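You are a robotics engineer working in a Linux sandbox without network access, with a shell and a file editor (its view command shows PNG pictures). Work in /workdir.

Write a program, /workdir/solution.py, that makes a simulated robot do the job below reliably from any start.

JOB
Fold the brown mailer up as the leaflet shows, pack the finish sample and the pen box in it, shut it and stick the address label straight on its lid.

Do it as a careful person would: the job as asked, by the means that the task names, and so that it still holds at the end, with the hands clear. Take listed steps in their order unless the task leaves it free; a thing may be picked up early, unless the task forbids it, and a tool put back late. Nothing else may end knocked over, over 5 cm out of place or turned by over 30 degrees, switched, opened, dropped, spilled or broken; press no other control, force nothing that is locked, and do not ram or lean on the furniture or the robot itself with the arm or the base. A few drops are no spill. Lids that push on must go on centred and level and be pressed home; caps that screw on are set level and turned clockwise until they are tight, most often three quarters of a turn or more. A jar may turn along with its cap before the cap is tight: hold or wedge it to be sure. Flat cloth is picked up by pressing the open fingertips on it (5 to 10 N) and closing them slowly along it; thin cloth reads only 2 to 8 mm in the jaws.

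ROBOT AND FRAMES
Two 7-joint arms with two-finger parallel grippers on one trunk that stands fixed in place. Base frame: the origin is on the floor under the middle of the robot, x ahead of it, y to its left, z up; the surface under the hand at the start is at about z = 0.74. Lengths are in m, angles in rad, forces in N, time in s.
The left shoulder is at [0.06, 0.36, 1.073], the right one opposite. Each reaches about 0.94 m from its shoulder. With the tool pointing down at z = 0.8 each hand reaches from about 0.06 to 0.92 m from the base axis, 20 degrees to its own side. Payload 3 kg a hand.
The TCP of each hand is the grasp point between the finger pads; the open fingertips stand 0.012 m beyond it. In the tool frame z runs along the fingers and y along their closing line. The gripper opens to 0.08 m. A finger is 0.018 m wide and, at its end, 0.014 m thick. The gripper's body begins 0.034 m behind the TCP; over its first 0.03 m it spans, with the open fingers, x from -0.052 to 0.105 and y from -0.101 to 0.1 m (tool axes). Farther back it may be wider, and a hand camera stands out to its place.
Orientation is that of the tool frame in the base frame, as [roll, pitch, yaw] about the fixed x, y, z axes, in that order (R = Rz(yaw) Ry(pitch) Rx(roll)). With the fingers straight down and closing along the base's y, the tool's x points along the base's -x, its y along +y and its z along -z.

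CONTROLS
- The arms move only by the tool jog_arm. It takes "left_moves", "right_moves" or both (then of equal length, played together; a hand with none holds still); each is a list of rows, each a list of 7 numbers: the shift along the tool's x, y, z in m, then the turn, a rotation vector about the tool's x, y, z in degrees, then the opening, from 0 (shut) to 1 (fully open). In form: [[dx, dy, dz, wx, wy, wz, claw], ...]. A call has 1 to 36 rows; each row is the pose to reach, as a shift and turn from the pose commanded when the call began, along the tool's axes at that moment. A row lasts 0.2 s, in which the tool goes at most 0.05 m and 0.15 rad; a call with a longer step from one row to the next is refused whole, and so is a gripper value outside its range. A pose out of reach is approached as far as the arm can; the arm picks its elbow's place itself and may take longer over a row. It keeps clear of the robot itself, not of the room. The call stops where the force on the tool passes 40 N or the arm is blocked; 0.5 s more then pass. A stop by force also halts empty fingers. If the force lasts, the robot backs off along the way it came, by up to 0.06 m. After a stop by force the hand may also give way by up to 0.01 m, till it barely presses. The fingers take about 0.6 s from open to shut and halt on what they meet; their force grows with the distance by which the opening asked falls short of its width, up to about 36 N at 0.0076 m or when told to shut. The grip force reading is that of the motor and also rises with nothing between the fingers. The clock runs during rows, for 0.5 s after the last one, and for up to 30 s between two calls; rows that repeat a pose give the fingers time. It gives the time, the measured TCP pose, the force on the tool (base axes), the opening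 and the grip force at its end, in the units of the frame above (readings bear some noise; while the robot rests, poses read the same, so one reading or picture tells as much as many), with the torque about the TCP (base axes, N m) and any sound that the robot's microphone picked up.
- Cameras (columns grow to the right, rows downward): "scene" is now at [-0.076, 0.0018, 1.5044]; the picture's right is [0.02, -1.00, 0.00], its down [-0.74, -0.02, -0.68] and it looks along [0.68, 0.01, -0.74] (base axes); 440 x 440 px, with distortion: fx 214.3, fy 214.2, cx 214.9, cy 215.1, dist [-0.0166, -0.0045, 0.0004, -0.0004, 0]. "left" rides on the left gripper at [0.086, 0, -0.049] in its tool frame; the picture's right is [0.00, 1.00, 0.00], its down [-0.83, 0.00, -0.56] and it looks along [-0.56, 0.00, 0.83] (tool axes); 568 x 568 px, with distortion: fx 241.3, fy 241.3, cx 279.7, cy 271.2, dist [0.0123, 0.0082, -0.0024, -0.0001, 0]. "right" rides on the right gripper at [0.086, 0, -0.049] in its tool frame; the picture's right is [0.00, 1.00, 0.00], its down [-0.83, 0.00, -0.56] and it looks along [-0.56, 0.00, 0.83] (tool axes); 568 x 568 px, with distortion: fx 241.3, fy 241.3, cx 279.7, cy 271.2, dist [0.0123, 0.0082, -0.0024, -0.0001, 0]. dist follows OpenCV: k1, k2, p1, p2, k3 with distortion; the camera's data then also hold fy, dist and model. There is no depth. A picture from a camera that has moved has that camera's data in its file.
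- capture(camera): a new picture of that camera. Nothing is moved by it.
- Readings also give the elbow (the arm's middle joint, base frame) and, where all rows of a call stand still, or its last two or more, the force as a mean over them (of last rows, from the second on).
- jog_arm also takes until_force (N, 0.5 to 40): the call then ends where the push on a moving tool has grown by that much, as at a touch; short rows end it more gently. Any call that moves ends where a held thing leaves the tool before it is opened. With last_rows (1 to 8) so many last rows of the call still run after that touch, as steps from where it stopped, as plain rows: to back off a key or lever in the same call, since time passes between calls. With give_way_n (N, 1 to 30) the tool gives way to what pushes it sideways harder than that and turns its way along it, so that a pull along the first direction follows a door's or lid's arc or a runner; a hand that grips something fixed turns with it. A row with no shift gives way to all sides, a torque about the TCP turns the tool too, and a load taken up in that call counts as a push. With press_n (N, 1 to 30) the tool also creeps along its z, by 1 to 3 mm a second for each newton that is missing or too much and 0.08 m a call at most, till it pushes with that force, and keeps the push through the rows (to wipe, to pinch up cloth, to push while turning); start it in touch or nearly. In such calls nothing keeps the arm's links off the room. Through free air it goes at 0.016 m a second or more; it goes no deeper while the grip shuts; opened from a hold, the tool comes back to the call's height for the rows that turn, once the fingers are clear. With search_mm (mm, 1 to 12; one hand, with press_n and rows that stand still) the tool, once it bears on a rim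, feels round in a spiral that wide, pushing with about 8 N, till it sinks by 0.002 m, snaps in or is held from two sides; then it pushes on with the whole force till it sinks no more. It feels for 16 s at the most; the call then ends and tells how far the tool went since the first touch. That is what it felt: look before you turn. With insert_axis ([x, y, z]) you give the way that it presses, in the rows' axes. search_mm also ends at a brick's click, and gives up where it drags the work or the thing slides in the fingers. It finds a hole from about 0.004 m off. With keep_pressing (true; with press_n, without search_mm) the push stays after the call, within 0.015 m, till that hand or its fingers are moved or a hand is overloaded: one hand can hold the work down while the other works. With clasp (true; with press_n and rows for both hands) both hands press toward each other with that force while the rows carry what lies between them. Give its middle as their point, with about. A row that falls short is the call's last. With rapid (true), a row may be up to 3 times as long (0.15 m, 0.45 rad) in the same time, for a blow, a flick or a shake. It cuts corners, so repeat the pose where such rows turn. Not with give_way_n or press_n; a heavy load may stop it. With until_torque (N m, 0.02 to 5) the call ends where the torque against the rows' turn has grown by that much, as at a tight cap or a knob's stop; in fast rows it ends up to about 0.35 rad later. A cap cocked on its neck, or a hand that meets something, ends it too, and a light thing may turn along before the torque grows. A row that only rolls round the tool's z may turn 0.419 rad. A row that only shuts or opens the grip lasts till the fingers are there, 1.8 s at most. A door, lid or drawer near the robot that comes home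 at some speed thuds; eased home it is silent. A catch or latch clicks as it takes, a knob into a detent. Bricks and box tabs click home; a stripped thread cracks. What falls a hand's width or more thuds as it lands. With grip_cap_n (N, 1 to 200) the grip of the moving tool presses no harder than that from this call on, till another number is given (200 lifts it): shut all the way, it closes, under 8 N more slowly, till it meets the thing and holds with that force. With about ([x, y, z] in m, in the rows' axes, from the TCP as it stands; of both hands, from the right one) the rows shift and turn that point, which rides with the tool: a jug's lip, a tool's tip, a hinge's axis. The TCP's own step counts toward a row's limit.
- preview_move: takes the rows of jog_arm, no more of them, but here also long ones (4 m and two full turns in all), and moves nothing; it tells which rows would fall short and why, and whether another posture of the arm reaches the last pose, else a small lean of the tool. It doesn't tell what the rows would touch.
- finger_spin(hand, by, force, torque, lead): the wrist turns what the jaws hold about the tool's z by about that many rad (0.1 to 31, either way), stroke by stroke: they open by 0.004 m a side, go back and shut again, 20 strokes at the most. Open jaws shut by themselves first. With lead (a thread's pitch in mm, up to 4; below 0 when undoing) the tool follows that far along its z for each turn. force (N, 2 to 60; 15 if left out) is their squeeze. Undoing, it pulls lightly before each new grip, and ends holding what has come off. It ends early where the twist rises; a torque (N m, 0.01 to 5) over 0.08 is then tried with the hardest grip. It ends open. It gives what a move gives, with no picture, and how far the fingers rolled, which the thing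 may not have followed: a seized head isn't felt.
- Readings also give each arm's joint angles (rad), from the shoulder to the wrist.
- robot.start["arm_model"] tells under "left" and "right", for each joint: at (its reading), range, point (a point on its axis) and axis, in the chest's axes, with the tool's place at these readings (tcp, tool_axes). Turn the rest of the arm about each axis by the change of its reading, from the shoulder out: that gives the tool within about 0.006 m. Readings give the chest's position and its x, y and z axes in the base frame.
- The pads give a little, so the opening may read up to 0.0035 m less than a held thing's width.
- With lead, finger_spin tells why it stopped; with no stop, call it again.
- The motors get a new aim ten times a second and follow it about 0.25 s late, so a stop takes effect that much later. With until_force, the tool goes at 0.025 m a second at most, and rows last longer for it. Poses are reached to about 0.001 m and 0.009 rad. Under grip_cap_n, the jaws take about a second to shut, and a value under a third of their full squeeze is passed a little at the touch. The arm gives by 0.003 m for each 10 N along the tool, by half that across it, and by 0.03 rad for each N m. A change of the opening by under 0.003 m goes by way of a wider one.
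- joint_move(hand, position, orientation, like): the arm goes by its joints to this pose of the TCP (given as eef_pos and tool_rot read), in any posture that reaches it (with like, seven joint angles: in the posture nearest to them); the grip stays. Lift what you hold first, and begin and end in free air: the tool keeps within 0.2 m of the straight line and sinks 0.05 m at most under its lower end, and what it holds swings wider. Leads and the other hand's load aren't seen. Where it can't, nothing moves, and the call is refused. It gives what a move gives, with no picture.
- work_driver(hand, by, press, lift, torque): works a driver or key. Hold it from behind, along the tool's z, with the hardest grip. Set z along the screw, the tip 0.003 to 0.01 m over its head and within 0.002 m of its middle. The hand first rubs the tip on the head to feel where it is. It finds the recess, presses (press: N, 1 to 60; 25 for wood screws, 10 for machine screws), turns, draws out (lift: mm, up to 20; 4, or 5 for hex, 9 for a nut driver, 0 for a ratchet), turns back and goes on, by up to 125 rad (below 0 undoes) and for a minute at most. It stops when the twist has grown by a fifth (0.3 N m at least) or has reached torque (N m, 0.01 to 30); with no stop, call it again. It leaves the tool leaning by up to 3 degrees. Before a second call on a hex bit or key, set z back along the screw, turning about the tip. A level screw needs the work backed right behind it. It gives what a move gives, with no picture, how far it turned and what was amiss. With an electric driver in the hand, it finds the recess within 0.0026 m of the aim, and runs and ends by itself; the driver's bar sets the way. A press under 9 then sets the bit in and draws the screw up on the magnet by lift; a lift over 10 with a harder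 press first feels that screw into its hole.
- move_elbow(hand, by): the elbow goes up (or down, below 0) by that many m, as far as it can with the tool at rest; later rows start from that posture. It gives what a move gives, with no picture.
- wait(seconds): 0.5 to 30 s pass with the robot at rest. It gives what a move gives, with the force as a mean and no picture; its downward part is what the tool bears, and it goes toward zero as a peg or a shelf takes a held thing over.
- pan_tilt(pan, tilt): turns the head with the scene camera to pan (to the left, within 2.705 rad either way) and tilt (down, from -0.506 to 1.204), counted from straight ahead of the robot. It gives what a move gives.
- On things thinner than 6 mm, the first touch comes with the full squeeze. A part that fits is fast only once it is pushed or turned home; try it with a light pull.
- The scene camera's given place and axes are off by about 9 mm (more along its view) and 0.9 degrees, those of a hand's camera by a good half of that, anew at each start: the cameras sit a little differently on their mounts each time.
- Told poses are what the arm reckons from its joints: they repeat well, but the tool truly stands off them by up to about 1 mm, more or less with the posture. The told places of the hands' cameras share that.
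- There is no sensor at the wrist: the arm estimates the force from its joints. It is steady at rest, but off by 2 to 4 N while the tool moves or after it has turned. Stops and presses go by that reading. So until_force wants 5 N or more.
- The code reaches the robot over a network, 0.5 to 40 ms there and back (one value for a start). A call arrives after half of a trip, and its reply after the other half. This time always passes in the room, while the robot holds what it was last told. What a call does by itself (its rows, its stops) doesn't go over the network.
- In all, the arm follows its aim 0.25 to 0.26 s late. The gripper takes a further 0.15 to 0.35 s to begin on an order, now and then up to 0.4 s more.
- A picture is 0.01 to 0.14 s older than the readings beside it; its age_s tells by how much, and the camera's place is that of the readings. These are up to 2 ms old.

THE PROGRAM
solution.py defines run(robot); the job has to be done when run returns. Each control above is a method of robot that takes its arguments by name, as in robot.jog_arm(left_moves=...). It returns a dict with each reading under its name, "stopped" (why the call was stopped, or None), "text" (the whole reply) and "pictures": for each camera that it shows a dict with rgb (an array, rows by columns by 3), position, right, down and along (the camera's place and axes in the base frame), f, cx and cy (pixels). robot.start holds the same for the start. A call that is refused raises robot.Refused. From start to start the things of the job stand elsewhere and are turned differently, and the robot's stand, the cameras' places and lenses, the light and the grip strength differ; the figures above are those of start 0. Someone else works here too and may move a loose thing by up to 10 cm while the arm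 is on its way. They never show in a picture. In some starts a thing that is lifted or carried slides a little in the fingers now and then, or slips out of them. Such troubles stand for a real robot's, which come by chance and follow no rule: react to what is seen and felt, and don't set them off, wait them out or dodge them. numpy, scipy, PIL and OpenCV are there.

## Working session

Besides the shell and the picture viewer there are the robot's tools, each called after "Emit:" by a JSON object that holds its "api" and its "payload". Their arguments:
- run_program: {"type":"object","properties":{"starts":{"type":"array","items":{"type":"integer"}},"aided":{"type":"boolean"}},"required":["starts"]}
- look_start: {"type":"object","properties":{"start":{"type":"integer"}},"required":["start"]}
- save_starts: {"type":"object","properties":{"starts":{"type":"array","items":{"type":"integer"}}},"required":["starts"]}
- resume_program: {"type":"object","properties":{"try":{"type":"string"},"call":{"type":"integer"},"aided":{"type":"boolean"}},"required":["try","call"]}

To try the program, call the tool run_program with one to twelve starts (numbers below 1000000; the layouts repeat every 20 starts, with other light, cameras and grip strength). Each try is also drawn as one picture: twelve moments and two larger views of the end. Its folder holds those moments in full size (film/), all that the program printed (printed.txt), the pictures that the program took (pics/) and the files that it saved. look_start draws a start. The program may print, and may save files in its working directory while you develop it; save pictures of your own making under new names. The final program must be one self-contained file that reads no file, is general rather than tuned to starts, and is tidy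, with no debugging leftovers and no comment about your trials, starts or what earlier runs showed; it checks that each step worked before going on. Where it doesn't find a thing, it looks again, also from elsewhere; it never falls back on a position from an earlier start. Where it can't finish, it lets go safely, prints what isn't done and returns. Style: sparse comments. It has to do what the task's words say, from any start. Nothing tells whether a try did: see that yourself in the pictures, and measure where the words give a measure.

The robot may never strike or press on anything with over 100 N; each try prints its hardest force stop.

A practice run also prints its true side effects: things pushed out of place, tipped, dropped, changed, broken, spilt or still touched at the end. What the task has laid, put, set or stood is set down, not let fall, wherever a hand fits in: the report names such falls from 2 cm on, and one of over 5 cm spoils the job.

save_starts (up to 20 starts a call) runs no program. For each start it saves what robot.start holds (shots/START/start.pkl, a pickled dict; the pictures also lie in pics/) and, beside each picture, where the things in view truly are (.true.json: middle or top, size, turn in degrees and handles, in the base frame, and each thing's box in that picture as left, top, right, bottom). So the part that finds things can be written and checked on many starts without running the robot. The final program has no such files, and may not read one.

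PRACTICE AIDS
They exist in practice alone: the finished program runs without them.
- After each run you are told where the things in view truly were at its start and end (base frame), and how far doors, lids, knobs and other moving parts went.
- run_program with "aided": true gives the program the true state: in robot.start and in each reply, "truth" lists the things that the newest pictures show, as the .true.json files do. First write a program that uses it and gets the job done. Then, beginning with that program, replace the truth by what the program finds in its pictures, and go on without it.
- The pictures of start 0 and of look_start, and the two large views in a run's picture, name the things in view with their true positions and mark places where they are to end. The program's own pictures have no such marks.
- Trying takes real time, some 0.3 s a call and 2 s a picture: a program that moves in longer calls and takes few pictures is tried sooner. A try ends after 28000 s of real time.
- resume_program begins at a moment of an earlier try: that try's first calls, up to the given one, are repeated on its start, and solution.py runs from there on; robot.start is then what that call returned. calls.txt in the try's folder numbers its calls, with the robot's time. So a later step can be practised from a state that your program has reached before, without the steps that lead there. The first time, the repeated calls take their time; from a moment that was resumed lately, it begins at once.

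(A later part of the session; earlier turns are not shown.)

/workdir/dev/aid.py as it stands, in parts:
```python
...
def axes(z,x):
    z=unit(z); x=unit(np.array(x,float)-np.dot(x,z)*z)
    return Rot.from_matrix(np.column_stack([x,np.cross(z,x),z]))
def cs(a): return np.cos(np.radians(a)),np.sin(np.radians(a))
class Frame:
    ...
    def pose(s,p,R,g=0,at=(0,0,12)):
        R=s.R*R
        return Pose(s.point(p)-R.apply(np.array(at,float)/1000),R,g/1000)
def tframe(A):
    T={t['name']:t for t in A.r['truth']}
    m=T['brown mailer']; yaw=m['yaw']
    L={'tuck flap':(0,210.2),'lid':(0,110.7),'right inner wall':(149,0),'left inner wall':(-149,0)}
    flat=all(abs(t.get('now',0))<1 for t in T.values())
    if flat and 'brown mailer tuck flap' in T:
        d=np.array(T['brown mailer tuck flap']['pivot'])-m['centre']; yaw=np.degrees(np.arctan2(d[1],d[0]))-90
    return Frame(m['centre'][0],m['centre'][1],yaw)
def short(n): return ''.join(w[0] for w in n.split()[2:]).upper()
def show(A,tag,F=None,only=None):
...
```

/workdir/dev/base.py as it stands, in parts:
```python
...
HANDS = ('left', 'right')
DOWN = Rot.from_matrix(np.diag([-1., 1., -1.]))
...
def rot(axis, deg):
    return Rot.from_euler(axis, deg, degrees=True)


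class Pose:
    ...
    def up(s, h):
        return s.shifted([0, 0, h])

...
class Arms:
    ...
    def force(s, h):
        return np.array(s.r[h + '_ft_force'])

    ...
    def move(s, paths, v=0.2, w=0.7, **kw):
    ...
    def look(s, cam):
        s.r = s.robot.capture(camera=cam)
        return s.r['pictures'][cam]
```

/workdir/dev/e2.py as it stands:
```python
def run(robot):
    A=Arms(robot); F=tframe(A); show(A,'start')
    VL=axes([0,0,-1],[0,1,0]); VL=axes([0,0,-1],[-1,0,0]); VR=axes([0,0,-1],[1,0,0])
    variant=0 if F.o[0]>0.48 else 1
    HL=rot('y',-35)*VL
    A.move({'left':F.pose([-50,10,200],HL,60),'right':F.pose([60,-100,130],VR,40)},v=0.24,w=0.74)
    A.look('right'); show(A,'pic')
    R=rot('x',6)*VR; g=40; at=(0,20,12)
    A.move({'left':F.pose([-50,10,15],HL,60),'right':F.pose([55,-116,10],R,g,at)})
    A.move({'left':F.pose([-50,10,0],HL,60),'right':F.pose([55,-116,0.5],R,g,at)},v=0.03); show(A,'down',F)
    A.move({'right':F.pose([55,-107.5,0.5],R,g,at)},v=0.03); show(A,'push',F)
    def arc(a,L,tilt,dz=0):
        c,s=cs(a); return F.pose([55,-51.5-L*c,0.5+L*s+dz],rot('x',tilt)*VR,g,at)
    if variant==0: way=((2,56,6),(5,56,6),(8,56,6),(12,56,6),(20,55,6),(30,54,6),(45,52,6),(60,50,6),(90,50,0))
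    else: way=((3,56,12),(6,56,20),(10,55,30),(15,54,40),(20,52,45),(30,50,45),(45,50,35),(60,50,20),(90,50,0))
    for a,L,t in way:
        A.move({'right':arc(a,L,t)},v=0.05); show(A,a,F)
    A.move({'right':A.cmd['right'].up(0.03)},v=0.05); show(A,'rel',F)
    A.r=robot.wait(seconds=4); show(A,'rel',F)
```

Emit:
{"api": "run_program", "payload": {"starts": [1,8], "aided": true}}

```text
start 1: the program crashed; ended at 4 s after 2 calls; force stops 0; side effects: none; picture: runs/006_start1/film.png
truly, at the start (base frame, m): brown mailer middle [0.505, -0.067, 0.741], turned -94.0 degrees; finish sample middle [0.551, 0.23, 0.748], turned -93.0 degrees; brown mailer inside top [0.509, -0.068, 0.743], turned -94.0 degrees; pen box middle [0.737, 0.15, 0.748], turned 17.0 degrees; address label middle [0.598, -0.364, 0.815], turned -58.0 degrees; brown mailer left inner wall middle [0.518, 0.11, 0.741], turned to -0.0 degrees (shut 90.0, open 0.0); brown mailer left wall top middle [0.516, 0.078, 0.741], turned to -0.0 degrees (shut 90.0, open 0.0); brown mailer left outer wall middle [0.513, 0.045, 0.741], turned to -0.0 degrees (shut 90.0, open 0.0); brown mailer left back ear middle [0.592, 0.029, 0.741], turned to 0.0 degrees (shut 90.0, open 0.0); brown mailer right inner wall middle [0.493, -0.245, 0.741], turned to -0.0 degrees (shut 90.0, open 0.0); brown mailer right wall top middle [0.495, -0.213, 0.741], turned to -0.0 degrees (shut 90.0, open 0.0); label feeder middle [0.635, -0.341, 0.777], turned -58.0 degrees; brown mailer right outer wall middle [0.497, -0.18, 0.741], turned to -0.0 degrees (shut 90.0, open 0.0); brown mailer right back ear middle [0.577, -0.175, 0.741], turned to 0.0 degrees (shut 90.0, open 0.0); brown mailer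 left front ear middle [0.433, 0.041, 0.741], turned to -0.0 degrees (shut 90.0, open 0.0); brown mailer left lid wing middle [0.672, 0.015, 0.741], turned to 0.0 degrees (shut 90.0, open 0.0)
truly, at the end (base frame, m): brown mailer middle [0.505, -0.067, 0.741], turned -94.0 degrees; finish sample middle [0.551, 0.23, 0.748], turned -93.0 degrees; brown mailer inside top [0.509, -0.068, 0.743], turned -94.0 degrees; pen box middle [0.737, 0.15, 0.748], turned 17.0 degrees; address label middle [0.598, -0.364, 0.815], turned -58.0 degrees; brown mailer right front ear middle [0.419, -0.164, 0.741], turned to -0.0 degrees (shut 90.0, open 0.0); brown mailer front wall middle [0.425, -0.062, 0.741], turned to 0.0 degrees (shut 90.0, open 0.0); brown mailer right outer wall middle [0.497, -0.18, 0.741], turned to -0.0 degrees (shut 90.0, open 0.0); brown mailer right wall top middle [0.495, -0.213, 0.741], turned to -0.0 degrees (shut 90.0, open 0.0); brown mailer right inner wall middle [0.493, -0.245, 0.741], turned to -0.0 degrees (shut 90.0, open 0.0); brown mailer left front ear middle [0.433, 0.041, 0.741], turned to -0.0 degrees (shut 90.0, open 0.0); brown mailer left outer wall middle [0.513, 0.045, 0.741], turned to -0.0 degrees (shut 90.0, open 0.0); brown mailer left back ear middle [0.592, 0.029, 0.741], turned to 0.0 degrees (shut 90.0, open 0.0); brown mailer left wall top middle [0.516, 0.078, 0.741], turned to -0.0 degrees (shut 90.0, open 0.0); brown mailer back wall middle [0.586, -0.073, 0.741], turned to -0.0 degrees (shut 90.0, open 0.0); brown mailer right back ear middle [0.577, -0.175, 0.741], turned to 0.0 degrees (shut 90.0, open 0.0)
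truly, parts that move: brown mailer left inner wall turns from 90 (shut) to 0 (open) degrees: -0 at the start, -0 to -0 on the way, -0 at the end; brown mailer left wall top turns from 90 (shut) to 0 (open) degrees: -0 at the start, -0 to -0 on the way, -0 at the end; brown mailer left outer wall turns from 90 (shut) to 0 (open) degrees: -0 at the start, -0 to -0 on the way, -0 at the end; brown mailer left back ear turns from 90 (shut) to 0 (open) degrees: 0 at the start, 0 to 0 on the way, 0 at the end; brown mailer right inner wall turns from 90 (shut) to 0 (open) degrees: -0 at the start, -0 to -0 on the way, -0 at the end; brown mailer right wall top turns from 90 (shut) to 0 (open) degrees: -0 at the start, -0 to -0 on the way, -0 at the end; brown mailer right outer wall turns from 90 (shut) to 0 (open) degrees: -0 at the start, -0 to -0 on the way, -0 at the end; brown mailer right back ear turns from 90 (shut) to 0 (open) degrees: 0 at the start, 0 to 0 on the way, 0 at the end
start t=0/75 M[0.505, -0.067, 0.741] -94/0  l(0 0 0) r(0 0 0)
Traceback (most recent call last):
  File "solution.py", line 125, in run
    A.look('right'); show(A,'pic')
                     ~~~~^^^^^^^^^
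  File "solution.py", line 106, in show
    s=f"{tag} t={A.r["time"]:.0f}/{_t.time()%1000:.0f}"
                 ~~~^^^^^^^^
KeyError: 'time'

start 8: the program crashed; ended at 3 s after 2 calls; force stops 0; side effects: none; picture: runs/006_start8/film.png
truly, at the start (base frame, m): brown mailer middle [0.437, 0.114, 0.741], turned -88.0 degrees; finish sample middle [0.316, 0.323, 0.748], turned -167.0 degrees; brown mailer inside top [0.441, 0.114, 0.743], turned -88.0 degrees; pen box middle [0.512, 0.422, 0.748], turned 5.0 degrees; address label middle [0.455, -0.362, 0.815], turned -57.0 degrees; brown mailer left inner wall middle [0.431, 0.292, 0.741], turned to -0.0 degrees (shut 90.0, open 0.0); brown mailer left wall top middle [0.432, 0.26, 0.741], turned to -0.0 degrees (shut 90.0, open 0.0); brown mailer right inner wall middle [0.442, -0.064, 0.741], turned to -0.0 degrees (shut 90.0, open 0.0); brown mailer left outer wall middle [0.433, 0.227, 0.741], turned to -0.0 degrees (shut 90.0, open 0.0); brown mailer right wall top middle [0.441, -0.032, 0.741], turned to -0.0 degrees (shut 90.0, open 0.0); brown mailer right outer wall middle [0.44, 0.001, 0.741], turned to -0.0 degrees (shut 90.0, open 0.0); brown mailer left front ear middle [0.354, 0.214, 0.741], turned to -0.0 degrees (shut 90.0, open 0.0); brown mailer left back ear middle [0.513, 0.219, 0.741], turned to 0.0 degrees (shut 90.0, open 0.0); brown mailer right back ear middle [0.52, 0.014, 0.741], turned to 0.0 degrees (shut 90.0, open 0.0); brown mailer right front ear middle [0.361, 0.009, 0.741], turned to -0.0 degrees (shut 90.0, open 0.0); brown mailer right lid wing middle [0.6, 0.025, 0.741], turned to 0.0 degrees (shut 90.0, open 0.0)
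truly, at the end (base frame, m): brown mailer middle [0.437, 0.114, 0.741], turned -88.0 degrees; finish sample middle [0.316, 0.323, 0.748], turned -167.0 degrees; brown mailer inside top [0.441, 0.114, 0.743], turned -88.0 degrees; pen box middle [0.512, 0.422, 0.748], turned 5.0 degrees; address label middle [0.455, -0.362, 0.815], turned -57.0 degrees; brown mailer right front ear middle [0.361, 0.009, 0.741], turned to -0.0 degrees (shut 90.0, open 0.0); brown mailer front wall middle [0.356, 0.111, 0.741], turned to 0.0 degrees (shut 90.0, open 0.0); brown mailer right outer wall middle [0.44, 0.001, 0.741], turned to -0.0 degrees (shut 90.0, open 0.0); brown mailer right wall top middle [0.441, -0.032, 0.741], turned to -0.0 degrees (shut 90.0, open 0.0); brown mailer right inner wall middle [0.442, -0.064, 0.741], turned to -0.0 degrees (shut 90.0, open 0.0); brown mailer left front ear middle [0.354, 0.214, 0.741], turned to -0.0 degrees (shut 90.0, open 0.0); brown mailer left outer wall middle [0.433, 0.227, 0.741], turned to -0.0 degrees (shut 90.0, open 0.0); brown mailer left back ear middle [0.513, 0.219, 0.741], turned to 0.0 degrees (shut 90.0, open 0.0); brown mailer left wall top middle [0.432, 0.26, 0.741], turned to -0.0 degrees (shut 90.0, open 0.0); brown mailer back wall middle [0.518, 0.116, 0.741], turned to -0.0 degrees (shut 90.0, open 0.0); brown mailer right back ear middle [0.52, 0.014, 0.741], turned to 0.0 degrees (shut 90.0, open 0.0)
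truly, parts that move: brown mailer left inner wall turns from 90 (shut) to 0 (open) degrees: -0 at the start, -0 to -0 on the way, -0 at the end; brown mailer left wall top turns from 90 (shut) to 0 (open) degrees: -0 at the start, -0 to -0 on the way, -0 at the end; brown mailer right inner wall turns from 90 (shut) to 0 (open) degrees: -0 at the start, -0 to -0 on the way, -0 at the end; brown mailer left outer wall turns from 90 (shut) to 0 (open) degrees: -0 at the start, -0 to -0 on the way, -0 at the end; brown mailer right wall top turns from 90 (shut) to 0 (open) degrees: -0 at the start, -0 to -0 on the way, -0 at the end; brown mailer right outer wall turns from 90 (shut) to 0 (open) degrees: -0 at the start, -0 to -0 on the way, -0 at the end; brown mailer left front ear turns from 90 (shut) to 0 (open) degrees: -0 at the start, -0 to -0 on the way, -0 at the end; brown mailer left back ear turns from 90 (shut) to 0 (open) degrees: 0 at the start, 0 to 0 on the way, 0 at the end
start t=0/74 M[0.437, 0.114, 0.741] -88/0  l(0 0 0) r(0 0 0)
Traceback (most recent call last):
  File "solution.py", line 125, in run
    A.look('right'); show(A,'pic')
                     ~~~~^^^^^^^^^
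  File "solution.py", line 106, in show
    s=f"{tag} t={A.r["time"]:.0f}/{_t.time()%1000:.0f}"
                 ~~~^^^^^^^^
KeyError: 'time'
```

```bash
cd /workdir; python3 - <<'E'
s=open('dev/base.py').read()
s=s.replace("s.r = s.robot.capture(camera=cam)","s.r = {**s.r, **s.robot.capture(camera=cam)}")
open('dev/base.py','w').write(s)
E
cat dev/base.py dev/aid.py dev/e2.py > solution.py
```

```text
(no output)
```

Emit:
{"api": "run_program", "payload": {"starts": [1,8], "aided": true}}

```text
start 1: the program ran to its end; ended at 20 s after 16 calls; force stops 0; side effects: parcel is still touched; parcel back is still touched; parcel left inner is still touched; picture: runs/007_start1/film.png
truly, at the start (base frame, m): brown mailer middle [0.505, -0.067, 0.741], turned -94.0 degrees; finish sample middle [0.551, 0.23, 0.748], turned -93.0 degrees; brown mailer inside top [0.509, -0.068, 0.743], turned -94.0 degrees; pen box middle [0.737, 0.15, 0.748], turned 17.0 degrees; address label middle [0.598, -0.364, 0.815], turned -58.0 degrees; brown mailer left inner wall middle [0.518, 0.11, 0.741], turned to -0.0 degrees (shut 90.0, open 0.0); brown mailer left wall top middle [0.516, 0.078, 0.741], turned to -0.0 degrees (shut 90.0, open 0.0); brown mailer left outer wall middle [0.513, 0.045, 0.741], turned to -0.0 degrees (shut 90.0, open 0.0); brown mailer left back ear middle [0.592, 0.029, 0.741], turned to 0.0 degrees (shut 90.0, open 0.0); brown mailer right inner wall middle [0.493, -0.245, 0.741], turned to -0.0 degrees (shut 90.0, open 0.0); brown mailer right wall top middle [0.495, -0.213, 0.741], turned to -0.0 degrees (shut 90.0, open 0.0); label feeder middle [0.635, -0.341, 0.777], turned -58.0 degrees; brown mailer right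 outer wall middle [0.497, -0.18, 0.741], turned to -0.0 degrees (shut 90.0, open 0.0); brown mailer right back ear middle [0.577, -0.175, 0.741], turned to 0.0 degrees (shut 90.0, open 0.0); brown mailer left front ear middle [0.433, 0.041, 0.741], turned to -0.0 degrees (shut 90.0, open 0.0); brown mailer left lid wing middle [0.672, 0.015, 0.741], turned to 0.0 degrees (shut 90.0, open 0.0)
truly, at the end (base frame, m): brown mailer middle [0.506, -0.067, 0.741], turned -94.0 degrees; finish sample middle [0.551, 0.23, 0.748], turned -93.0 degrees; brown mailer inside top [0.51, -0.068, 0.743], turned -94.0 degrees; pen box middle [0.737, 0.15, 0.748], turned 17.0 degrees; address label middle [0.598, -0.364, 0.815], turned -58.0 degrees; brown mailer left outer wall middle [0.513, 0.045, 0.741], turned to 0.0 degrees (shut 90.0, open 0.0); brown mailer left back ear middle [0.592, 0.029, 0.741], turned to 0.0 degrees (shut 90.0, open 0.0); brown mailer left wall top middle [0.516, 0.078, 0.741], turned to -0.0 degrees (shut 90.0, open 0.0); brown mailer back wall middle [0.587, -0.073, 0.741], turned to 0.0 degrees (shut 90.0, open 0.0); brown mailer left front ear middle [0.433, 0.04, 0.742], turned to 0.0 degrees (shut 90.0, open 0.0); brown mailer front wall middle [0.425, -0.062, 0.742], turned to 0.3 degrees (shut 90.0, open 0.0); brown mailer right front ear middle [0.419, -0.164, 0.742], turned to -0.0 degrees (shut 90.0, open 0.0); brown mailer right outer wall middle [0.498, -0.18, 0.741], turned to -0.0 degrees (shut 90.0, open 0.0); brown mailer left inner wall middle [0.518, 0.11, 0.741], turned to 0.0 degrees (shut 90.0, open 0.0); brown mailer right wall top middle [0.496, -0.213, 0.741], turned to -0.0 degrees (shut 90.0, open 0.0); brown mailer right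 back ear middle [0.578, -0.175, 0.742], turned to -0.0 degrees (shut 90.0, open 0.0)
truly, parts that move: brown mailer left inner wall turns from 90 (shut) to 0 (open) degrees: -0 at the start, -0 to -0 on the way, 0 at the end; brown mailer left wall top turns from 90 (shut) to 0 (open) degrees: -0 at the start, -0 to -0 on the way, -0 at the end; brown mailer left outer wall turns from 90 (shut) to 0 (open) degrees: -0 at the start, -0 to -0 on the way, 0 at the end; brown mailer left back ear turns from 90 (shut) to 0 (open) degrees: 0 at the start, 0 to 0 on the way, 0 at the end; brown mailer right inner wall turns from 90 (shut) to 0 (open) degrees: -0 at the start, -0 to -0 on the way, -0 at the end; brown mailer right wall top turns from 90 (shut) to 0 (open) degrees: -0 at the start, -0 to -0 on the way, -0 at the end; brown mailer right outer wall turns from 90 (shut) to 0 (open) degrees: -0 at the start, -0 to -0 on the way, -0 at the end; brown mailer right back ear turns from 90 (shut) to 0 (open) degrees: 0 at the start, 0 to 0 on the way, -0 at the end
start t=0/119 M[0.505, -0.067, 0.741] -94/0  l(0 0 0) r(0 0 0)
pic t=3/124 M[0.505, -0.067, 0.741] -94/0  l(-2 -1 -2) r(3 -4 0)
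down t=6/128 M(0 0 1) 0/0  l(1 -5 16) r(2 2 0)
push t=7/130 M(0 0 1) 0/0  l(1 -4 15) r(2 -1 3)
2 t=8/132 M(0 1 1) 0/0  l(1 -4 16) r(2 0 -1)
5 t=8/134 M(0 1 1) 0/0  l(1 -3 16) r(2 2 -2)
8 t=9/135 M(0 1 1) 0/0  l(1 -3 15) r(3 3 -2)
12 t=10/136 M(0 1 1) 0/0  l(1 -3 16) r(3 2 -2)
20 t=10/138 M(0 1 1) 0/0  l(1 -3 16) r(3 1 -2)
30 t=11/139 M(0 1 1) 0/0  l(1 -3 15) r(3 2 -2)
45 t=12/141 M(0 1 1) 0/0  l(1 -3 16) r(2 3 -1)
60 t=13/143 M(0 1 1) 0/0  l(0 -4 16) r(2 2 0)
90 t=14/146 M(0 1 1) 0/0  l(0 -5 16) r(3 2 -2)
rel t=15/148 M(0 1 1) 0/0  l(0 -4 16) r(3 2 -2)
rel t=20/156 M(0 1 1) 0/0  l(0 -5 17) r(3 1 -2)

start 8: the program ran to its end; ended at 21 s after 16 calls; force stops 1, the hardest at 40 N; side effects: parcel is still touched; parcel back is still touched; picture: runs/007_start8/film.png
truly, at the start (base frame, m): brown mailer middle [0.437, 0.114, 0.741], turned -88.0 degrees; finish sample middle [0.316, 0.323, 0.748], turned -167.0 degrees; brown mailer inside top [0.441, 0.114, 0.743], turned -88.0 degrees; pen box middle [0.512, 0.422, 0.748], turned 5.0 degrees; address label middle [0.455, -0.362, 0.815], turned -57.0 degrees; brown mailer left inner wall middle [0.431, 0.292, 0.741], turned to -0.0 degrees (shut 90.0, open 0.0); brown mailer left wall top middle [0.432, 0.26, 0.741], turned to -0.0 degrees (shut 90.0, open 0.0); brown mailer right inner wall middle [0.442, -0.064, 0.741], turned to -0.0 degrees (shut 90.0, open 0.0); brown mailer left outer wall middle [0.433, 0.227, 0.741], turned to -0.0 degrees (shut 90.0, open 0.0); brown mailer right wall top middle [0.441, -0.032, 0.741], turned to -0.0 degrees (shut 90.0, open 0.0); brown mailer right outer wall middle [0.44, 0.001, 0.741], turned to -0.0 degrees (shut 90.0, open 0.0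); brown mailer left front ear middle [0.354, 0.214, 0.741], turned to -0.0 degrees (shut 90.0, open 0.0); brown mailer left back ear middle [0.513, 0.219, 0.741], turned to 0.0 degrees (shut 90.0, open 0.0); brown mailer right back ear middle [0.52, 0.014, 0.741], turned to 0.0 degrees (shut 90.0, open 0.0); brown mailer right front ear middle [0.361, 0.009, 0.741], turned to -0.0 degrees (shut 90.0, open 0.0); brown mailer right lid wing middle [0.6, 0.025, 0.741], turned to 0.0 degrees (shut 90.0, open 0.0)
truly, at the end (base frame, m): brown mailer middle [0.439, 0.114, 0.741], turned -88.0 degrees; finish sample middle [0.316, 0.323, 0.748], turned -167.0 degrees; brown mailer inside top [0.443, 0.114, 0.743], turned -88.0 degrees; pen box middle [0.512, 0.422, 0.748], turned 5.0 degrees; address label middle [0.455, -0.362, 0.815], turned -57.0 degrees; brown mailer left outer wall middle [0.434, 0.227, 0.742], turned to 0.0 degrees (shut 90.0, open 0.0); brown mailer left back ear middle [0.514, 0.22, 0.742], turned to 0.0 degrees (shut 90.0, open 0.0); brown mailer left wall top middle [0.433, 0.26, 0.742], turned to -0.0 degrees (shut 90.0, open 0.0); brown mailer back wall middle [0.52, 0.117, 0.741], turned to 0.0 degrees (shut 90.0, open 0.0); brown mailer left front ear middle [0.355, 0.213, 0.742], turned to 0.0 degrees (shut 90.0, open 0.0); brown mailer front wall middle [0.358, 0.11, 0.742], turned to 0.0 degrees (shut 90.0, open 0.0); brown mailer right front ear middle [0.364, 0.008, 0.742], turned to 0.0 degrees (shut 90.0, open 0.0); brown mailer right outer wall middle [0.444, 0.001, 0.742], turned to 0.0 degrees (shut 90.0, open 0.0); brown mailer left inner wall middle [0.431, 0.292, 0.742], turned to 0.0 degrees (shut 90.0, open 0.0); brown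 mailer right wall top middle [0.445, -0.032, 0.742], turned to -0.0 degrees (shut 90.0, open 0.0); brown mailer right back ear middle [0.523, 0.015, 0.742], turned to 0.0 degrees (shut 90.0, open 0.0)
truly, parts that move: brown mailer left inner wall turns from 90 (shut) to 0 (open) degrees: -0 at the start, -0 to -0 on the way, 0 at the end; brown mailer left wall top turns from 90 (shut) to 0 (open) degrees: -0 at the start, -0 to -0 on the way, -0 at the end; brown mailer right inner wall turns from 90 (shut) to 0 (open) degrees: -0 at the start, -0 to -0 on the way, -0 at the end; brown mailer left outer wall turns from 90 (shut) to 0 (open) degrees: -0 at the start, -0 to -0 on the way, 0 at the end; brown mailer right wall top turns from 90 (shut) to 0 (open) degrees: -0 at the start, -0 to -0 on the way, -0 at the end; brown mailer right outer wall turns from 90 (shut) to 0 (open) degrees: -0 at the start, -0 to -0 on the way, 0 at the end; brown mailer left front ear turns from 90 (shut) to 0 (open) degrees: -0 at the start, -0 to -0 on the way, 0 at the end; brown mailer left back ear turns from 90 (shut) to 0 (open) degrees: 0 at the start, 0 to 0 on the way, 0 at the end
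start t=0/119 M[0.437, 0.114, 0.741] -88/0  l(0 0 0) r(0 0 0)
pic t=3/124 M[0.437, 0.114, 0.741] -88/0  l(2 -1 -2) r(0 -3 -1)
down t=6/127 M(0 0 1) 0/0  l(0 -6 23) r(3 -3 2)
STOP 7.3 stopped in row 2 (left hand): the force on the tool passed its limit at 40 N (the readings are from after the stop); the commanded pose is now the measured one
push t=7/130 M(0 1 1) 0/0  l(3 0 2) r(4 -2 0)
3 t=8/132 M(0 1 1) 0/0  l(2 1 0) r(3 -2 0)
6 t=9/134 M(0 2 1) 1/0  l(1 1 0) r(4 -2 -2)
10 t=10/136 M(0 2 1) 1/0  l(1 1 0) r(3 -2 -1)
15 t=11/138 M(0 1 1) 1/0  l(1 1 0) r(4 -1 -1)
20 t=11/139 M(0 2 1) 1/0  l(0 -1 3) r(7 -5 9)
30 t=12/141 M(0 2 1) 1/0  l(1 0 1) r(4 -3 -1)
45 t=13/143 M(0 1 1) 1/0  l(0 0 2) r(2 -1 -1)
60 t=14/145 M(0 2 1) 0/0  l(0 0 2) r(4 -2 -2)
90 t=15/148 M(0 2 1) 0/0  l(1 1 1) r(3 -1 2)
rel t=16/150 M(0 2 1) 0/0  l(0 1 0) r(3 -2 -2)
rel t=21/157 M(0 2 1) 0/0  l(1 0 1) r(3 -2 -2)
```

```bash
cd /workdir; cat > dev/e2.py <<'E'
def run(robot):
    A=Arms(robot); F=tframe(A)
    VL=axes([0,0,-1],[-1,0,0]); VR=axes([0,0,-1],[0,-1,0]); VX=axes([0,0,-1],[1,0,0])
    A.move({'left':F.pose([-50,0,200],VL,60),'right':F.pose([190,20,130],VR,40)},v=0.24,w=0.74)
    A.look('right')
    A.move({'left':F.pose([-50,0,10],VL,60)})
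    A.move({'left':F.pose([-50,0,-7],VL,60)},v=0.03); show(A,'down',F)
    def h():
        T={short(t['name']):t.get('now') for t in A.r['truth']}
        a=np.cumsum(np.radians([T['ROW'],T['RWT'],T['RIW']]))
        return '%.1f'%np.dot(np.sin(a),[59,7,57]),[T['ROW'],T['RWT'],T['RIW']],np.round(F.R.inv().apply(A.force('right'))).tolist()
    for name,R,g,at,z0,pre,v in (('pad',rot('y',3)*VR,80,(0,-40,12),0.5,2,0.1),('pad',rot('y',3)*VR,80,(0,-40,12),0.5,2,0.01),('pad',rot('y',3)*VR,80,(0,-40,12),0.5,4,0.03),
        ('outer',VR,0,(0,14,12),0,3,0.03),('side',VX,0,(-9,0,12),0,3,0.03),('side',VX,0,(-9,0,12),0,5,0.03)):
        P=lambda x,z:F.pose([x,28,z],R,g,at)
        A.move({'right':[P(214,30),P(214,5)]},v=0.24,w=0.74)
        A.move({'right':P(214,z0)},v=0.03); f0=h()[2]
        A.move({'right':P(206-pre,z0)},v=0.03); f1=h()[2]
        A.move({'right':[P(206-pre-z*z/246,z0+z) for z in (5,10,15,20)]},v=v); a=h()
        A.r=robot.wait(seconds=1); b=h()
        A.move({'right':P(220,z0+20)},v=0.05); c=h()
        print(name,pre,v,f0,f1,a,b,c[:2]); show(A,'',F)
        Q=lambda x,z:F.pose([x,28,z],R,0)
        A.move({'right':[P(220,50),Q(195,50),Q(195,10)]})
        A.move({'right':[Q(195,2),Q(195,20)]},v=0.05)
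E
cat dev/base.py dev/aid.py dev/e2.py > solution.py
```

```text
(no output)
```

Emit:
{"api": "run_program", "payload": {"starts": [8], "aided": true}}

```text
start 8: the program ran to its end; ended at 64 s after 52 calls; force stops 0; side effects: parcel is still touched; picture: runs/008_start8/film.png
truly, at the start (base frame, m): brown mailer middle [0.437, 0.114, 0.741], turned -88.0 degrees; finish sample middle [0.316, 0.323, 0.748], turned -167.0 degrees; brown mailer inside top [0.441, 0.114, 0.743], turned -88.0 degrees; pen box middle [0.512, 0.422, 0.748], turned 5.0 degrees; address label middle [0.455, -0.362, 0.815], turned -57.0 degrees; brown mailer left inner wall middle [0.431, 0.292, 0.741], turned to -0.0 degrees (shut 90.0, open 0.0); brown mailer left wall top middle [0.432, 0.26, 0.741], turned to -0.0 degrees (shut 90.0, open 0.0); brown mailer right inner wall middle [0.442, -0.064, 0.741], turned to -0.0 degrees (shut 90.0, open 0.0); brown mailer left outer wall middle [0.433, 0.227, 0.741], turned to -0.0 degrees (shut 90.0, open 0.0); brown mailer right wall top middle [0.441, -0.032, 0.741], turned to -0.0 degrees (shut 90.0, open 0.0); brown mailer right outer wall middle [0.44, 0.001, 0.741], turned to -0.0 degrees (shut 90.0, open 0.0); brown mailer left front ear middle [0.354, 0.214, 0.741], turned to -0.0 degrees (shut 90.0, open 0.0); brown mailer left back ear middle [0.513, 0.219, 0.741], turned to 0.0 degrees (shut 90.0, open 0.0); brown mailer right back ear middle [0.52, 0.014, 0.741], turned to 0.0 degrees (shut 90.0, open 0.0); brown mailer right front ear middle [0.361, 0.009, 0.741], turned to -0.0 degrees (shut 90.0, open 0.0); brown mailer right lid wing middle [0.6, 0.025, 0.741], turned to 0.0 degrees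 (shut 90.0, open 0.0)
truly, at the end (base frame, m): brown mailer middle [0.439, 0.114, 0.741], turned -88.0 degrees; finish sample middle [0.316, 0.323, 0.748], turned -167.0 degrees; brown mailer inside top [0.443, 0.114, 0.743], turned -88.0 degrees; pen box middle [0.512, 0.422, 0.748], turned 5.0 degrees; address label middle [0.455, -0.362, 0.815], turned -57.0 degrees; brown mailer right inner wall middle [0.444, -0.064, 0.742], turned to 0.1 degrees (shut 90.0, open 0.0); brown mailer right wall top middle [0.443, -0.032, 0.742], turned to -0.1 degrees (shut 90.0, open 0.0); brown mailer left outer wall middle [0.435, 0.227, 0.742], turned to 0.1 degrees (shut 90.0, open 0.0); brown mailer right outer wall middle [0.442, 0.001, 0.742], turned to 0.0 degrees (shut 90.0, open 0.0); brown mailer front wall middle [0.358, 0.111, 0.742], turned to 0.0 degrees (shut 90.0, open 0.0); brown mailer back wall middle [0.52, 0.116, 0.742], turned to 0.0 degrees (shut 90.0, open 0.0); brown mailer left back ear middle [0.515, 0.219, 0.742], turned to 0.0 degrees (shut 90.0, open 0.0); brown mailer left front ear middle [0.356, 0.214, 0.742], turned to 0.0 degrees (shut 90.0, open 0.0); brown mailer left wall top middle [0.434, 0.26, 0.742], turned to -0.0 degrees (shut 90.0, open 0.0); brown mailer right back ear middle [0.521, 0.014, 0.742], turned to -0.0 degrees (shut 90.0, open 0.0); brown mailer left inner wall middle [0.433, 0.291, 0.742], turned to -0.0 degrees (shut 90.0, open 0.0)
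truly, parts that move: brown mailer left inner wall turns from 90 (shut) to 0 (open) degrees: -0 at the start, -0 to -0 on the way, -0 at the end; brown mailer left wall top turns from 90 (shut) to 0 (open) degrees: -0 at the start, -0 to -0 on the way, -0 at the end; brown mailer right inner wall turns from 90 (shut) to 0 (open) degrees: -0 at the start, -0 to 9.7 on the way, 0.1 at the end; brown mailer left outer wall turns from 90 (shut) to 0 (open) degrees: -0 at the start, -0 to 0.1 on the way, 0.1 at the end; brown mailer right wall top turns from 90 (shut) to 0 (open) degrees: -0 at the start, -0.1 to 9.6 on the way, -0.1 at the end; brown mailer right outer wall turns from 90 (shut) to 0 (open) degrees: -0 at the start, -0 to 3.9 on the way, 0 at the end; brown mailer left front ear turns from 90 (shut) to 0 (open) degrees: -0 at the start, -0 to -0 on the way, 0 at the end; brown mailer left back ear turns from 90 (shut) to 0 (open) degrees: 0 at the start, 0 to 0 on the way, 0 at the end
down t=5/257 M(0 0 1) 0/0  l(-3 -6 27) r(2 -1 0)
pad 2 0.1 [1.0, -0.0, 1.0] [8.0, -0.0, 4.0] ('19.6', [3.0, 6.5, 6.1], [6.0, -1.0, -1.0]) ('19.6', [3.0, 6.5, 6.1], [6.0, -2.0, -0.0]) ('0.9', [0.0, 0.4, 0.5])
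 t=12/271 M(0 0 1) 0/0 RIW=0 l(-3 -5 27) r(1 -2 1)
pad 2 0.01 [1.0, -1.0, 4.0] [9.0, 1.0, 2.0] ('19.3', [3.5, 5.8, 5.5], [4.0, -0.0, -1.0]) ('19.3', [3.5, 5.8, 5.5], [4.0, 0.0, -1.0]) ('0.8', [0.0, 0.3, 0.5])
 t=23/293 M(0 1 1) 0/0 RIW=0 l(-1 -4 26) r(1 -1 1)
pad 4 0.03 [1.0, -2.0, 3.0] [12.0, -2.0, 3.0] ('20.0', [-0.0, 9.6, 9.7], [8.0, -2.0, 2.0]) ('20.0', [-0.0, 9.6, 9.7], [8.0, -2.0, 2.0]) ('0.9', [-0.0, 0.4, 0.5])
 t=32/311 M(0 1 1) 0/0 RIW=0 l(-1 -3 25) r(-2 -2 2)
outer 3 0.03 [1.0, -2.0, 1.0] [8.0, -2.0, 4.0] ('19.2', [3.9, 5.4, 5.0], [6.0, -1.0, 0.0]) ('19.2', [3.9, 5.4, 5.0], [6.0, -1.0, 0.0]) ('1.0', [-0.0, 0.4, 0.6])
 t=41/327 M(0 1 1) 0/0 RIW=1 l(-2 -3 25) r(0 0 1)
side 3 0.03 [4.0, -1.0, 1.0] [16.0, -4.0, 4.0] ('19.6', [2.7, 6.8, 6.5], [10.0, -2.0, -1.0]) ('19.8', [2.7, 6.9, 6.6], [10.0, -2.0, -1.0]) ('1.0', [-0.0, 0.4, 0.6])
 t=52/351 M(0 1 1) 0/0 RIW=1 l(-3 -3 25) r(2 -2 -1)
side 5 0.03 [4.0, -1.0, 1.0] [16.0, -3.0, 1.0] ('20.0', [-0.0, 9.6, 9.7], [11.0, 1.0, -0.0]) ('20.0', [-0.0, 9.6, 9.7], [12.0, 0.0, -0.0]) ('1.0', [-0.0, 0.4, 0.6])
 t=62/370 M(0 1 1) 0/0 RIW=1 l(-3 -2 25) r(1 -1 -1)
```

```bash
cd /workdir; cat > dev/e2.py <<'E'
def run(robot):
    A=Arms(robot); F=tframe(A)
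    VL=rot('y',-15)*axes([0,0,-1],[-1,0,0]); VX=axes([0,0,-1],[1,0,0])
    def ang(n): return {short(t['name']):t.get('now') for t in A.r['truth']}.get(n)
    for name,hx,L,y,yl,tops in (('RLW',72,51,173,150,(30,60,90,90,120,150,172)),('RFE',80,47,-75,-82,(135,135))):
        A.move({'left':F.pose([-55,yl,100],VL,30),'right':F.pose([80,y-20,100],VX,40)},v=0.24,w=0.74)
        A.look('right')
        A.move({'left':F.pose([-55,yl,12],VL,30)})
        A.move({'left':F.pose([-55,yl,-3],VL,30)},v=0.03); show(A,'down',F)
        def P(a,extra=0):
            c,s=cs(a); r=np.interp(a,[0,40,80],[L-2.5,L-2.5,L-9])+extra*(a<50)
            return F.pose([hx+r*c+1.5*s,y,1.5+r*s-1.5*c],rot('y',np.interp(a,[0,10,30],[0,0,15]))*VX,0,(-9,0,12))
        A.move({'right':[P(0,8).up(0.05),P(0,8).up(0.005)]})
        for i,top in enumerate(tops):
            A.move({'right':[P(0,8),P(0)]+[P(a) for a in np.linspace(0,top,int(top/8)+1)]},v=0.05)
            a=ang(name); f=np.round(F.R.inv().apply(A.force('right')),1)
            if i==3: A.r=robot.wait(seconds=6)
            A.move({'right':[P(a,10) for a in np.linspace(top,0,int(top/15)+1)]},v=0.1)
            b=ang(name)
            A.r=robot.wait(seconds=8 if i in(1,6) else 2)
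            print(name,top,a,f,b,ang(name)); show(A,'',F)
        A.move({h:A.cmd[h].up(0.08) for h in HANDS})
    A.move({'left':F.pose([-250,0,200],VL,30),'right':F.pose([80,60,200],VX,80)})
    A.look('right');show(A,'end',F)
E
cat dev/base.py dev/aid.py dev/e2.py > solution.py
```

```text
(no output)
```

Emit:
{"api": "run_program", "payload": {"starts": [8], "aided": true}}

```text
start 8: the program ran to its end; ended at 122 s after 42 calls; force stops 2, the hardest at 40 N; side effects: none; picture: runs/009_start8/film.png
truly, at the start (base frame, m): brown mailer middle [0.437, 0.114, 0.741], turned -88.0 degrees; finish sample middle [0.316, 0.323, 0.748], turned -167.0 degrees; brown mailer inside top [0.441, 0.114, 0.743], turned -88.0 degrees; pen box middle [0.512, 0.422, 0.748], turned 5.0 degrees; address label middle [0.455, -0.362, 0.815], turned -57.0 degrees; brown mailer left inner wall middle [0.431, 0.292, 0.741], turned to -0.0 degrees (shut 90.0, open 0.0); brown mailer left wall top middle [0.432, 0.26, 0.741], turned to -0.0 degrees (shut 90.0, open 0.0); brown mailer right inner wall middle [0.442, -0.064, 0.741], turned to -0.0 degrees (shut 90.0, open 0.0); brown mailer left outer wall middle [0.433, 0.227, 0.741], turned to -0.0 degrees (shut 90.0, open 0.0); brown mailer right wall top middle [0.441, -0.032, 0.741], turned to -0.0 degrees (shut 90.0, open 0.0); brown mailer right outer wall middle [0.44, 0.001, 0.741], turned to -0.0 degrees (shut 90.0, open 0.0); brown mailer left front ear middle [0.354, 0.214, 0.741], turned to -0.0 degrees (shut 90.0, open 0.0); brown mailer left back ear middle [0.513, 0.219, 0.741], turned to 0.0 degrees (shut 90.0, open 0.0); brown mailer right back ear middle [0.52, 0.014, 0.741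], turned to 0.0 degrees (shut 90.0, open 0.0); brown mailer right front ear middle [0.361, 0.009, 0.741], turned to -0.0 degrees (shut 90.0, open 0.0); brown mailer right lid wing middle [0.6, 0.025, 0.741], turned to 0.0 degrees (shut 90.0, open 0.0)
truly, at the end (base frame, m): brown mailer middle [0.437, 0.117, 0.742], turned -88.0 degrees; finish sample middle [0.316, 0.323, 0.748], turned -167.0 degrees; brown mailer inside top [0.441, 0.117, 0.743], turned -88.0 degrees; pen box middle [0.512, 0.422, 0.748], turned 5.0 degrees; address label middle [0.455, -0.362, 0.815], turned -57.0 degrees; brown mailer right back ear middle [0.519, 0.016, 0.742], turned to 0.1 degrees (shut 90.0, open 0.0); brown mailer right lid wing middle [0.6, 0.049, 0.763], turned to 88.5 degrees (shut 90.0, open 0.0); brown mailer right outer wall middle [0.44, 0.004, 0.742], turned to -0.0 degrees (shut 90.0, open 0.0); brown mailer left inner wall middle [0.432, 0.294, 0.742], turned to -0.0 degrees (shut 90.0, open 0.0); brown mailer back wall middle [0.518, 0.119, 0.742], turned to -0.0 degrees (shut 90.0, open 0.0); brown mailer right wall top middle [0.441, -0.029, 0.742], turned to 0.0 degrees (shut 90.0, open 0.0); brown mailer left wall top middle [0.433, 0.262, 0.742], turned to -0.0 degrees (shut 90.0, open 0.0); brown mailer right inner wall middle [0.442, -0.061, 0.742], turned to 0.0 degrees (shut 90.0, open 0.0); brown mailer lid middle [0.597, 0.121, 0.741], turned to 0.0 degrees (shut 90.0, open 0.0); brown mailer left outer wall middle [0.434, 0.23, 0.742], turned to 0.0 degrees (shut 90.0, open 0.0); brown mailer right front ear middle [0.36, 0.012, 0.742], turned to 1.4 degrees (shut 90.0, open 0.0)
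truly, parts that move: brown mailer left inner wall turns from 90 (shut) to 0 (open) degrees: -0 at the start, -0 to -0 on the way, -0 at the end; brown mailer left wall top turns from 90 (shut) to 0 (open) degrees: -0 at the start, -0 to -0 on the way, -0 at the end; brown mailer right inner wall turns from 90 (shut) to 0 (open) degrees: -0 at the start, -0 to -0 on the way, 0 at the end; brown mailer left outer wall turns from 90 (shut) to 0 (open) degrees: -0 at the start, -0 to 0.1 on the way, 0 at the end; brown mailer right wall top turns from 90 (shut) to 0 (open) degrees: -0 at the start, -0 to -0 on the way, 0 at the end; brown mailer right outer wall turns from 90 (shut) to 0 (open) degrees: -0 at the start, -0 to -0 on the way, -0 at the end; brown mailer left front ear turns from 90 (shut) to 0 (open) degrees: -0 at the start, -0 to 0.2 on the way, 0.2 at the end; brown mailer left back ear turns from 90 (shut) to 0 (open) degrees: 0 at the start, 0 to 0.2 on the way, 0.2 at the end
down t=5/472 M(0 0 2) 0/0  l(1 -4 17) r(3 -2 -1)
RLW 30 0.0 [ 2.9 -1.8  0.3] 0.0 0.0
 t=12/486 M(0 1 2) 0/0  l(0 -3 18) r(2 -2 0)
RLW 60 0.3 [ 5.6 -3.2  0. ] 0.3 0.3
 t=25/510 M(0 1 2) 0/0  l(1 -3 17) r(4 -1 1)
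RLW 90 1.4 [ 3.5 -2.8 -1.1] 1.4 1.4
 t=33/526 M(0 1 2) 0/0 RLW=1 l(1 -2 16) r(3 -2 0)
RLW 90 90.1 [ 6.8 -0.4 -0.5] 51.2 51.2
 t=48/555 M(0 1 2) 0/0 RLW=51 l(0 -1 17) r(4 0 0)
RLW 120 119.8 [ 5.7 -2.2  1.9] 59.9 59.9
 t=57/573 M(0 1 2) 0/0 RLW=60 l(1 -2 16) r(3 1 0)
RLW 150 149.3 [ 3.7 -0.7  0.8] 75.9 75.9
 t=67/593 M(-1 1 2) 0/0 RLW=76 l(1 -1 15) r(2 -1 -1)
RLW 172 172.0 [ 5.6 -2.7  5.6] 88.6 88.6
 t=84/619 M(-1 2 2) 0/0 RLW=89 l(0 -1 16) r(4 -2 0)
STOP 90.0 stopped in row 3 (left hand): the force on the tool passed its limit at 40 N (the readings are from after the stop); the commanded pose is now the measured one
down t=90/629 M(-1 -1 2) 0/0  l(0 0 -2) r(3 -2 0)
RFE 135 1.4 [2.8 0.2 0.6] 1.4 1.4
 t=101/646 M(-2 -1 2) 0/0 RFE=1 l(2 1 -2) r(3 -2 2)
STOP 108.6 stopped in row 11 (right hand): the force on the tool passed its limit at 40 N (the readings are from after the stop); the commanded pose is now the measured one
RFE 135 1.4 [ 4.3 -1.2  0.2] 1.4 1.4
 t=117/669 M(-3 0 2) 0/0 RFE=1 l(1 1 -3) r(3 -2 1)
end t=122/676 M(-3 0 2) 0/0 RFE=1 RLW=88 l(1 1 -1) r(2 -1 -1)
```

```bash
cd /workdir; cat > dev/e2.py <<'E'
def run(robot):
    A=Arms(robot); F=tframe(A)
    def ang(n): return {short(t['name']):t.get('now') for t in A.r['truth']}.get(n)
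    if F.o[0]>0.5:
        VL=axes([0,0,-1],[1,0,0])
        A.move({'left':F.pose([-40,0,100],axes([0,0,-1],[0,-1,0]),60),'right':Pose([0.4,-0.25,0.95],DOWN,0.08)},v=0.24,w=0.74)
        A.look('right')
        VL=axes([0,0,-1],[0,-1,0])
        A.move({'left':F.pose([-40,0,8],VL,60)})
        A.move({'left':F.pose([-40,0,-3],VL,60)},v=0.015); show(A,'down',F)
        VX=axes([0,0,-1],[1,0,0])
        A.move({'right':[F.pose([207,20,60],VX,0),F.pose([207,20,10],VX,0)]})
        for z in (0,-3,-6,-10,-15,10):
            A.move({'right':F.pose([207,20,z],VX,0)},v=0.02); show(A,z,F)
        return
    VL=rot('y',-15)*axes([0,0,-1],[-1,0,0]); VX=axes([0,0,-1],[1,0,0])
    for name,hx,L,y,yl,tops in (('RLW',72,50,173,160,((30,0),(60,0),(90,0),(90,0),(90,5),(90,25),(0,0),(110,10),(110,0),(176,5))),):
        A.move({'left':F.pose([-55,yl,100],VL,30),'right':F.pose([80,y-20,100],VX,40)},v=0.24,w=0.74)
        A.look('right')
        A.move({'left':F.pose([-55,yl,10],VL,30)})
        A.move({'left':F.pose([-55,yl,-3],VL,30)},v=0.015); show(A,'down',F)
        def P(a,extra=0):
            c,s=cs(a); r=np.interp(a,[0,40,80],[L-3.5,L-3.5,L-9])+extra*(a<50)
            return F.pose([hx+r*c+1.5*s,y,1.5+r*s-1.5*c],rot('y',np.interp(a,[0,10,30],[0,0,15]))*VX,0,(-9,0,12))
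        A.move({'right':[P(0,8).up(0.05),P(0,8).up(0.005)]})
        now=0
        for top,hold in tops:
            if top==0:
                A.move({'right':[F.pose([150,y,70],VX),F.pose([90,y,70],VX),F.pose([90,y,45],VX),F.pose([110,y,20],VX),F.pose([115,y,6],VX)]},v=0.1)
                a=ang(name); A.move({'right':[F.pose([115,y,50],VX),F.pose([150,y,50],VX)]}); now=ang(name); print('flat',a,now)
                A.move({'right':P(0,8).up(0.005)})
                continue
            if now<30: A.move({'right':[P(0,8),P(0)]},v=0.015); show(A,'push',F); a0=0
            else: a0=now-10
            A.move({'right':[P(a) for a in np.linspace(a0,top,int((top-a0)/8)+1)]},v=0.05)
            a=ang(name); f=np.round(F.R.inv().apply(A.force('right')),1)
            if hold: A.r=robot.wait(seconds=hold)
            f2=np.round(F.R.inv().apply(A.force('right')),1)
            A.move({'right':[P(a,10) for a in np.linspace(top,top*0.3,int(top/20)+1)]},v=0.1)
            now=ang(name)
            print(name,top,hold,a,f,f2,now)
E
cat dev/base.py dev/aid.py dev/e2.py > solution.py
```

```text
(no output)
```

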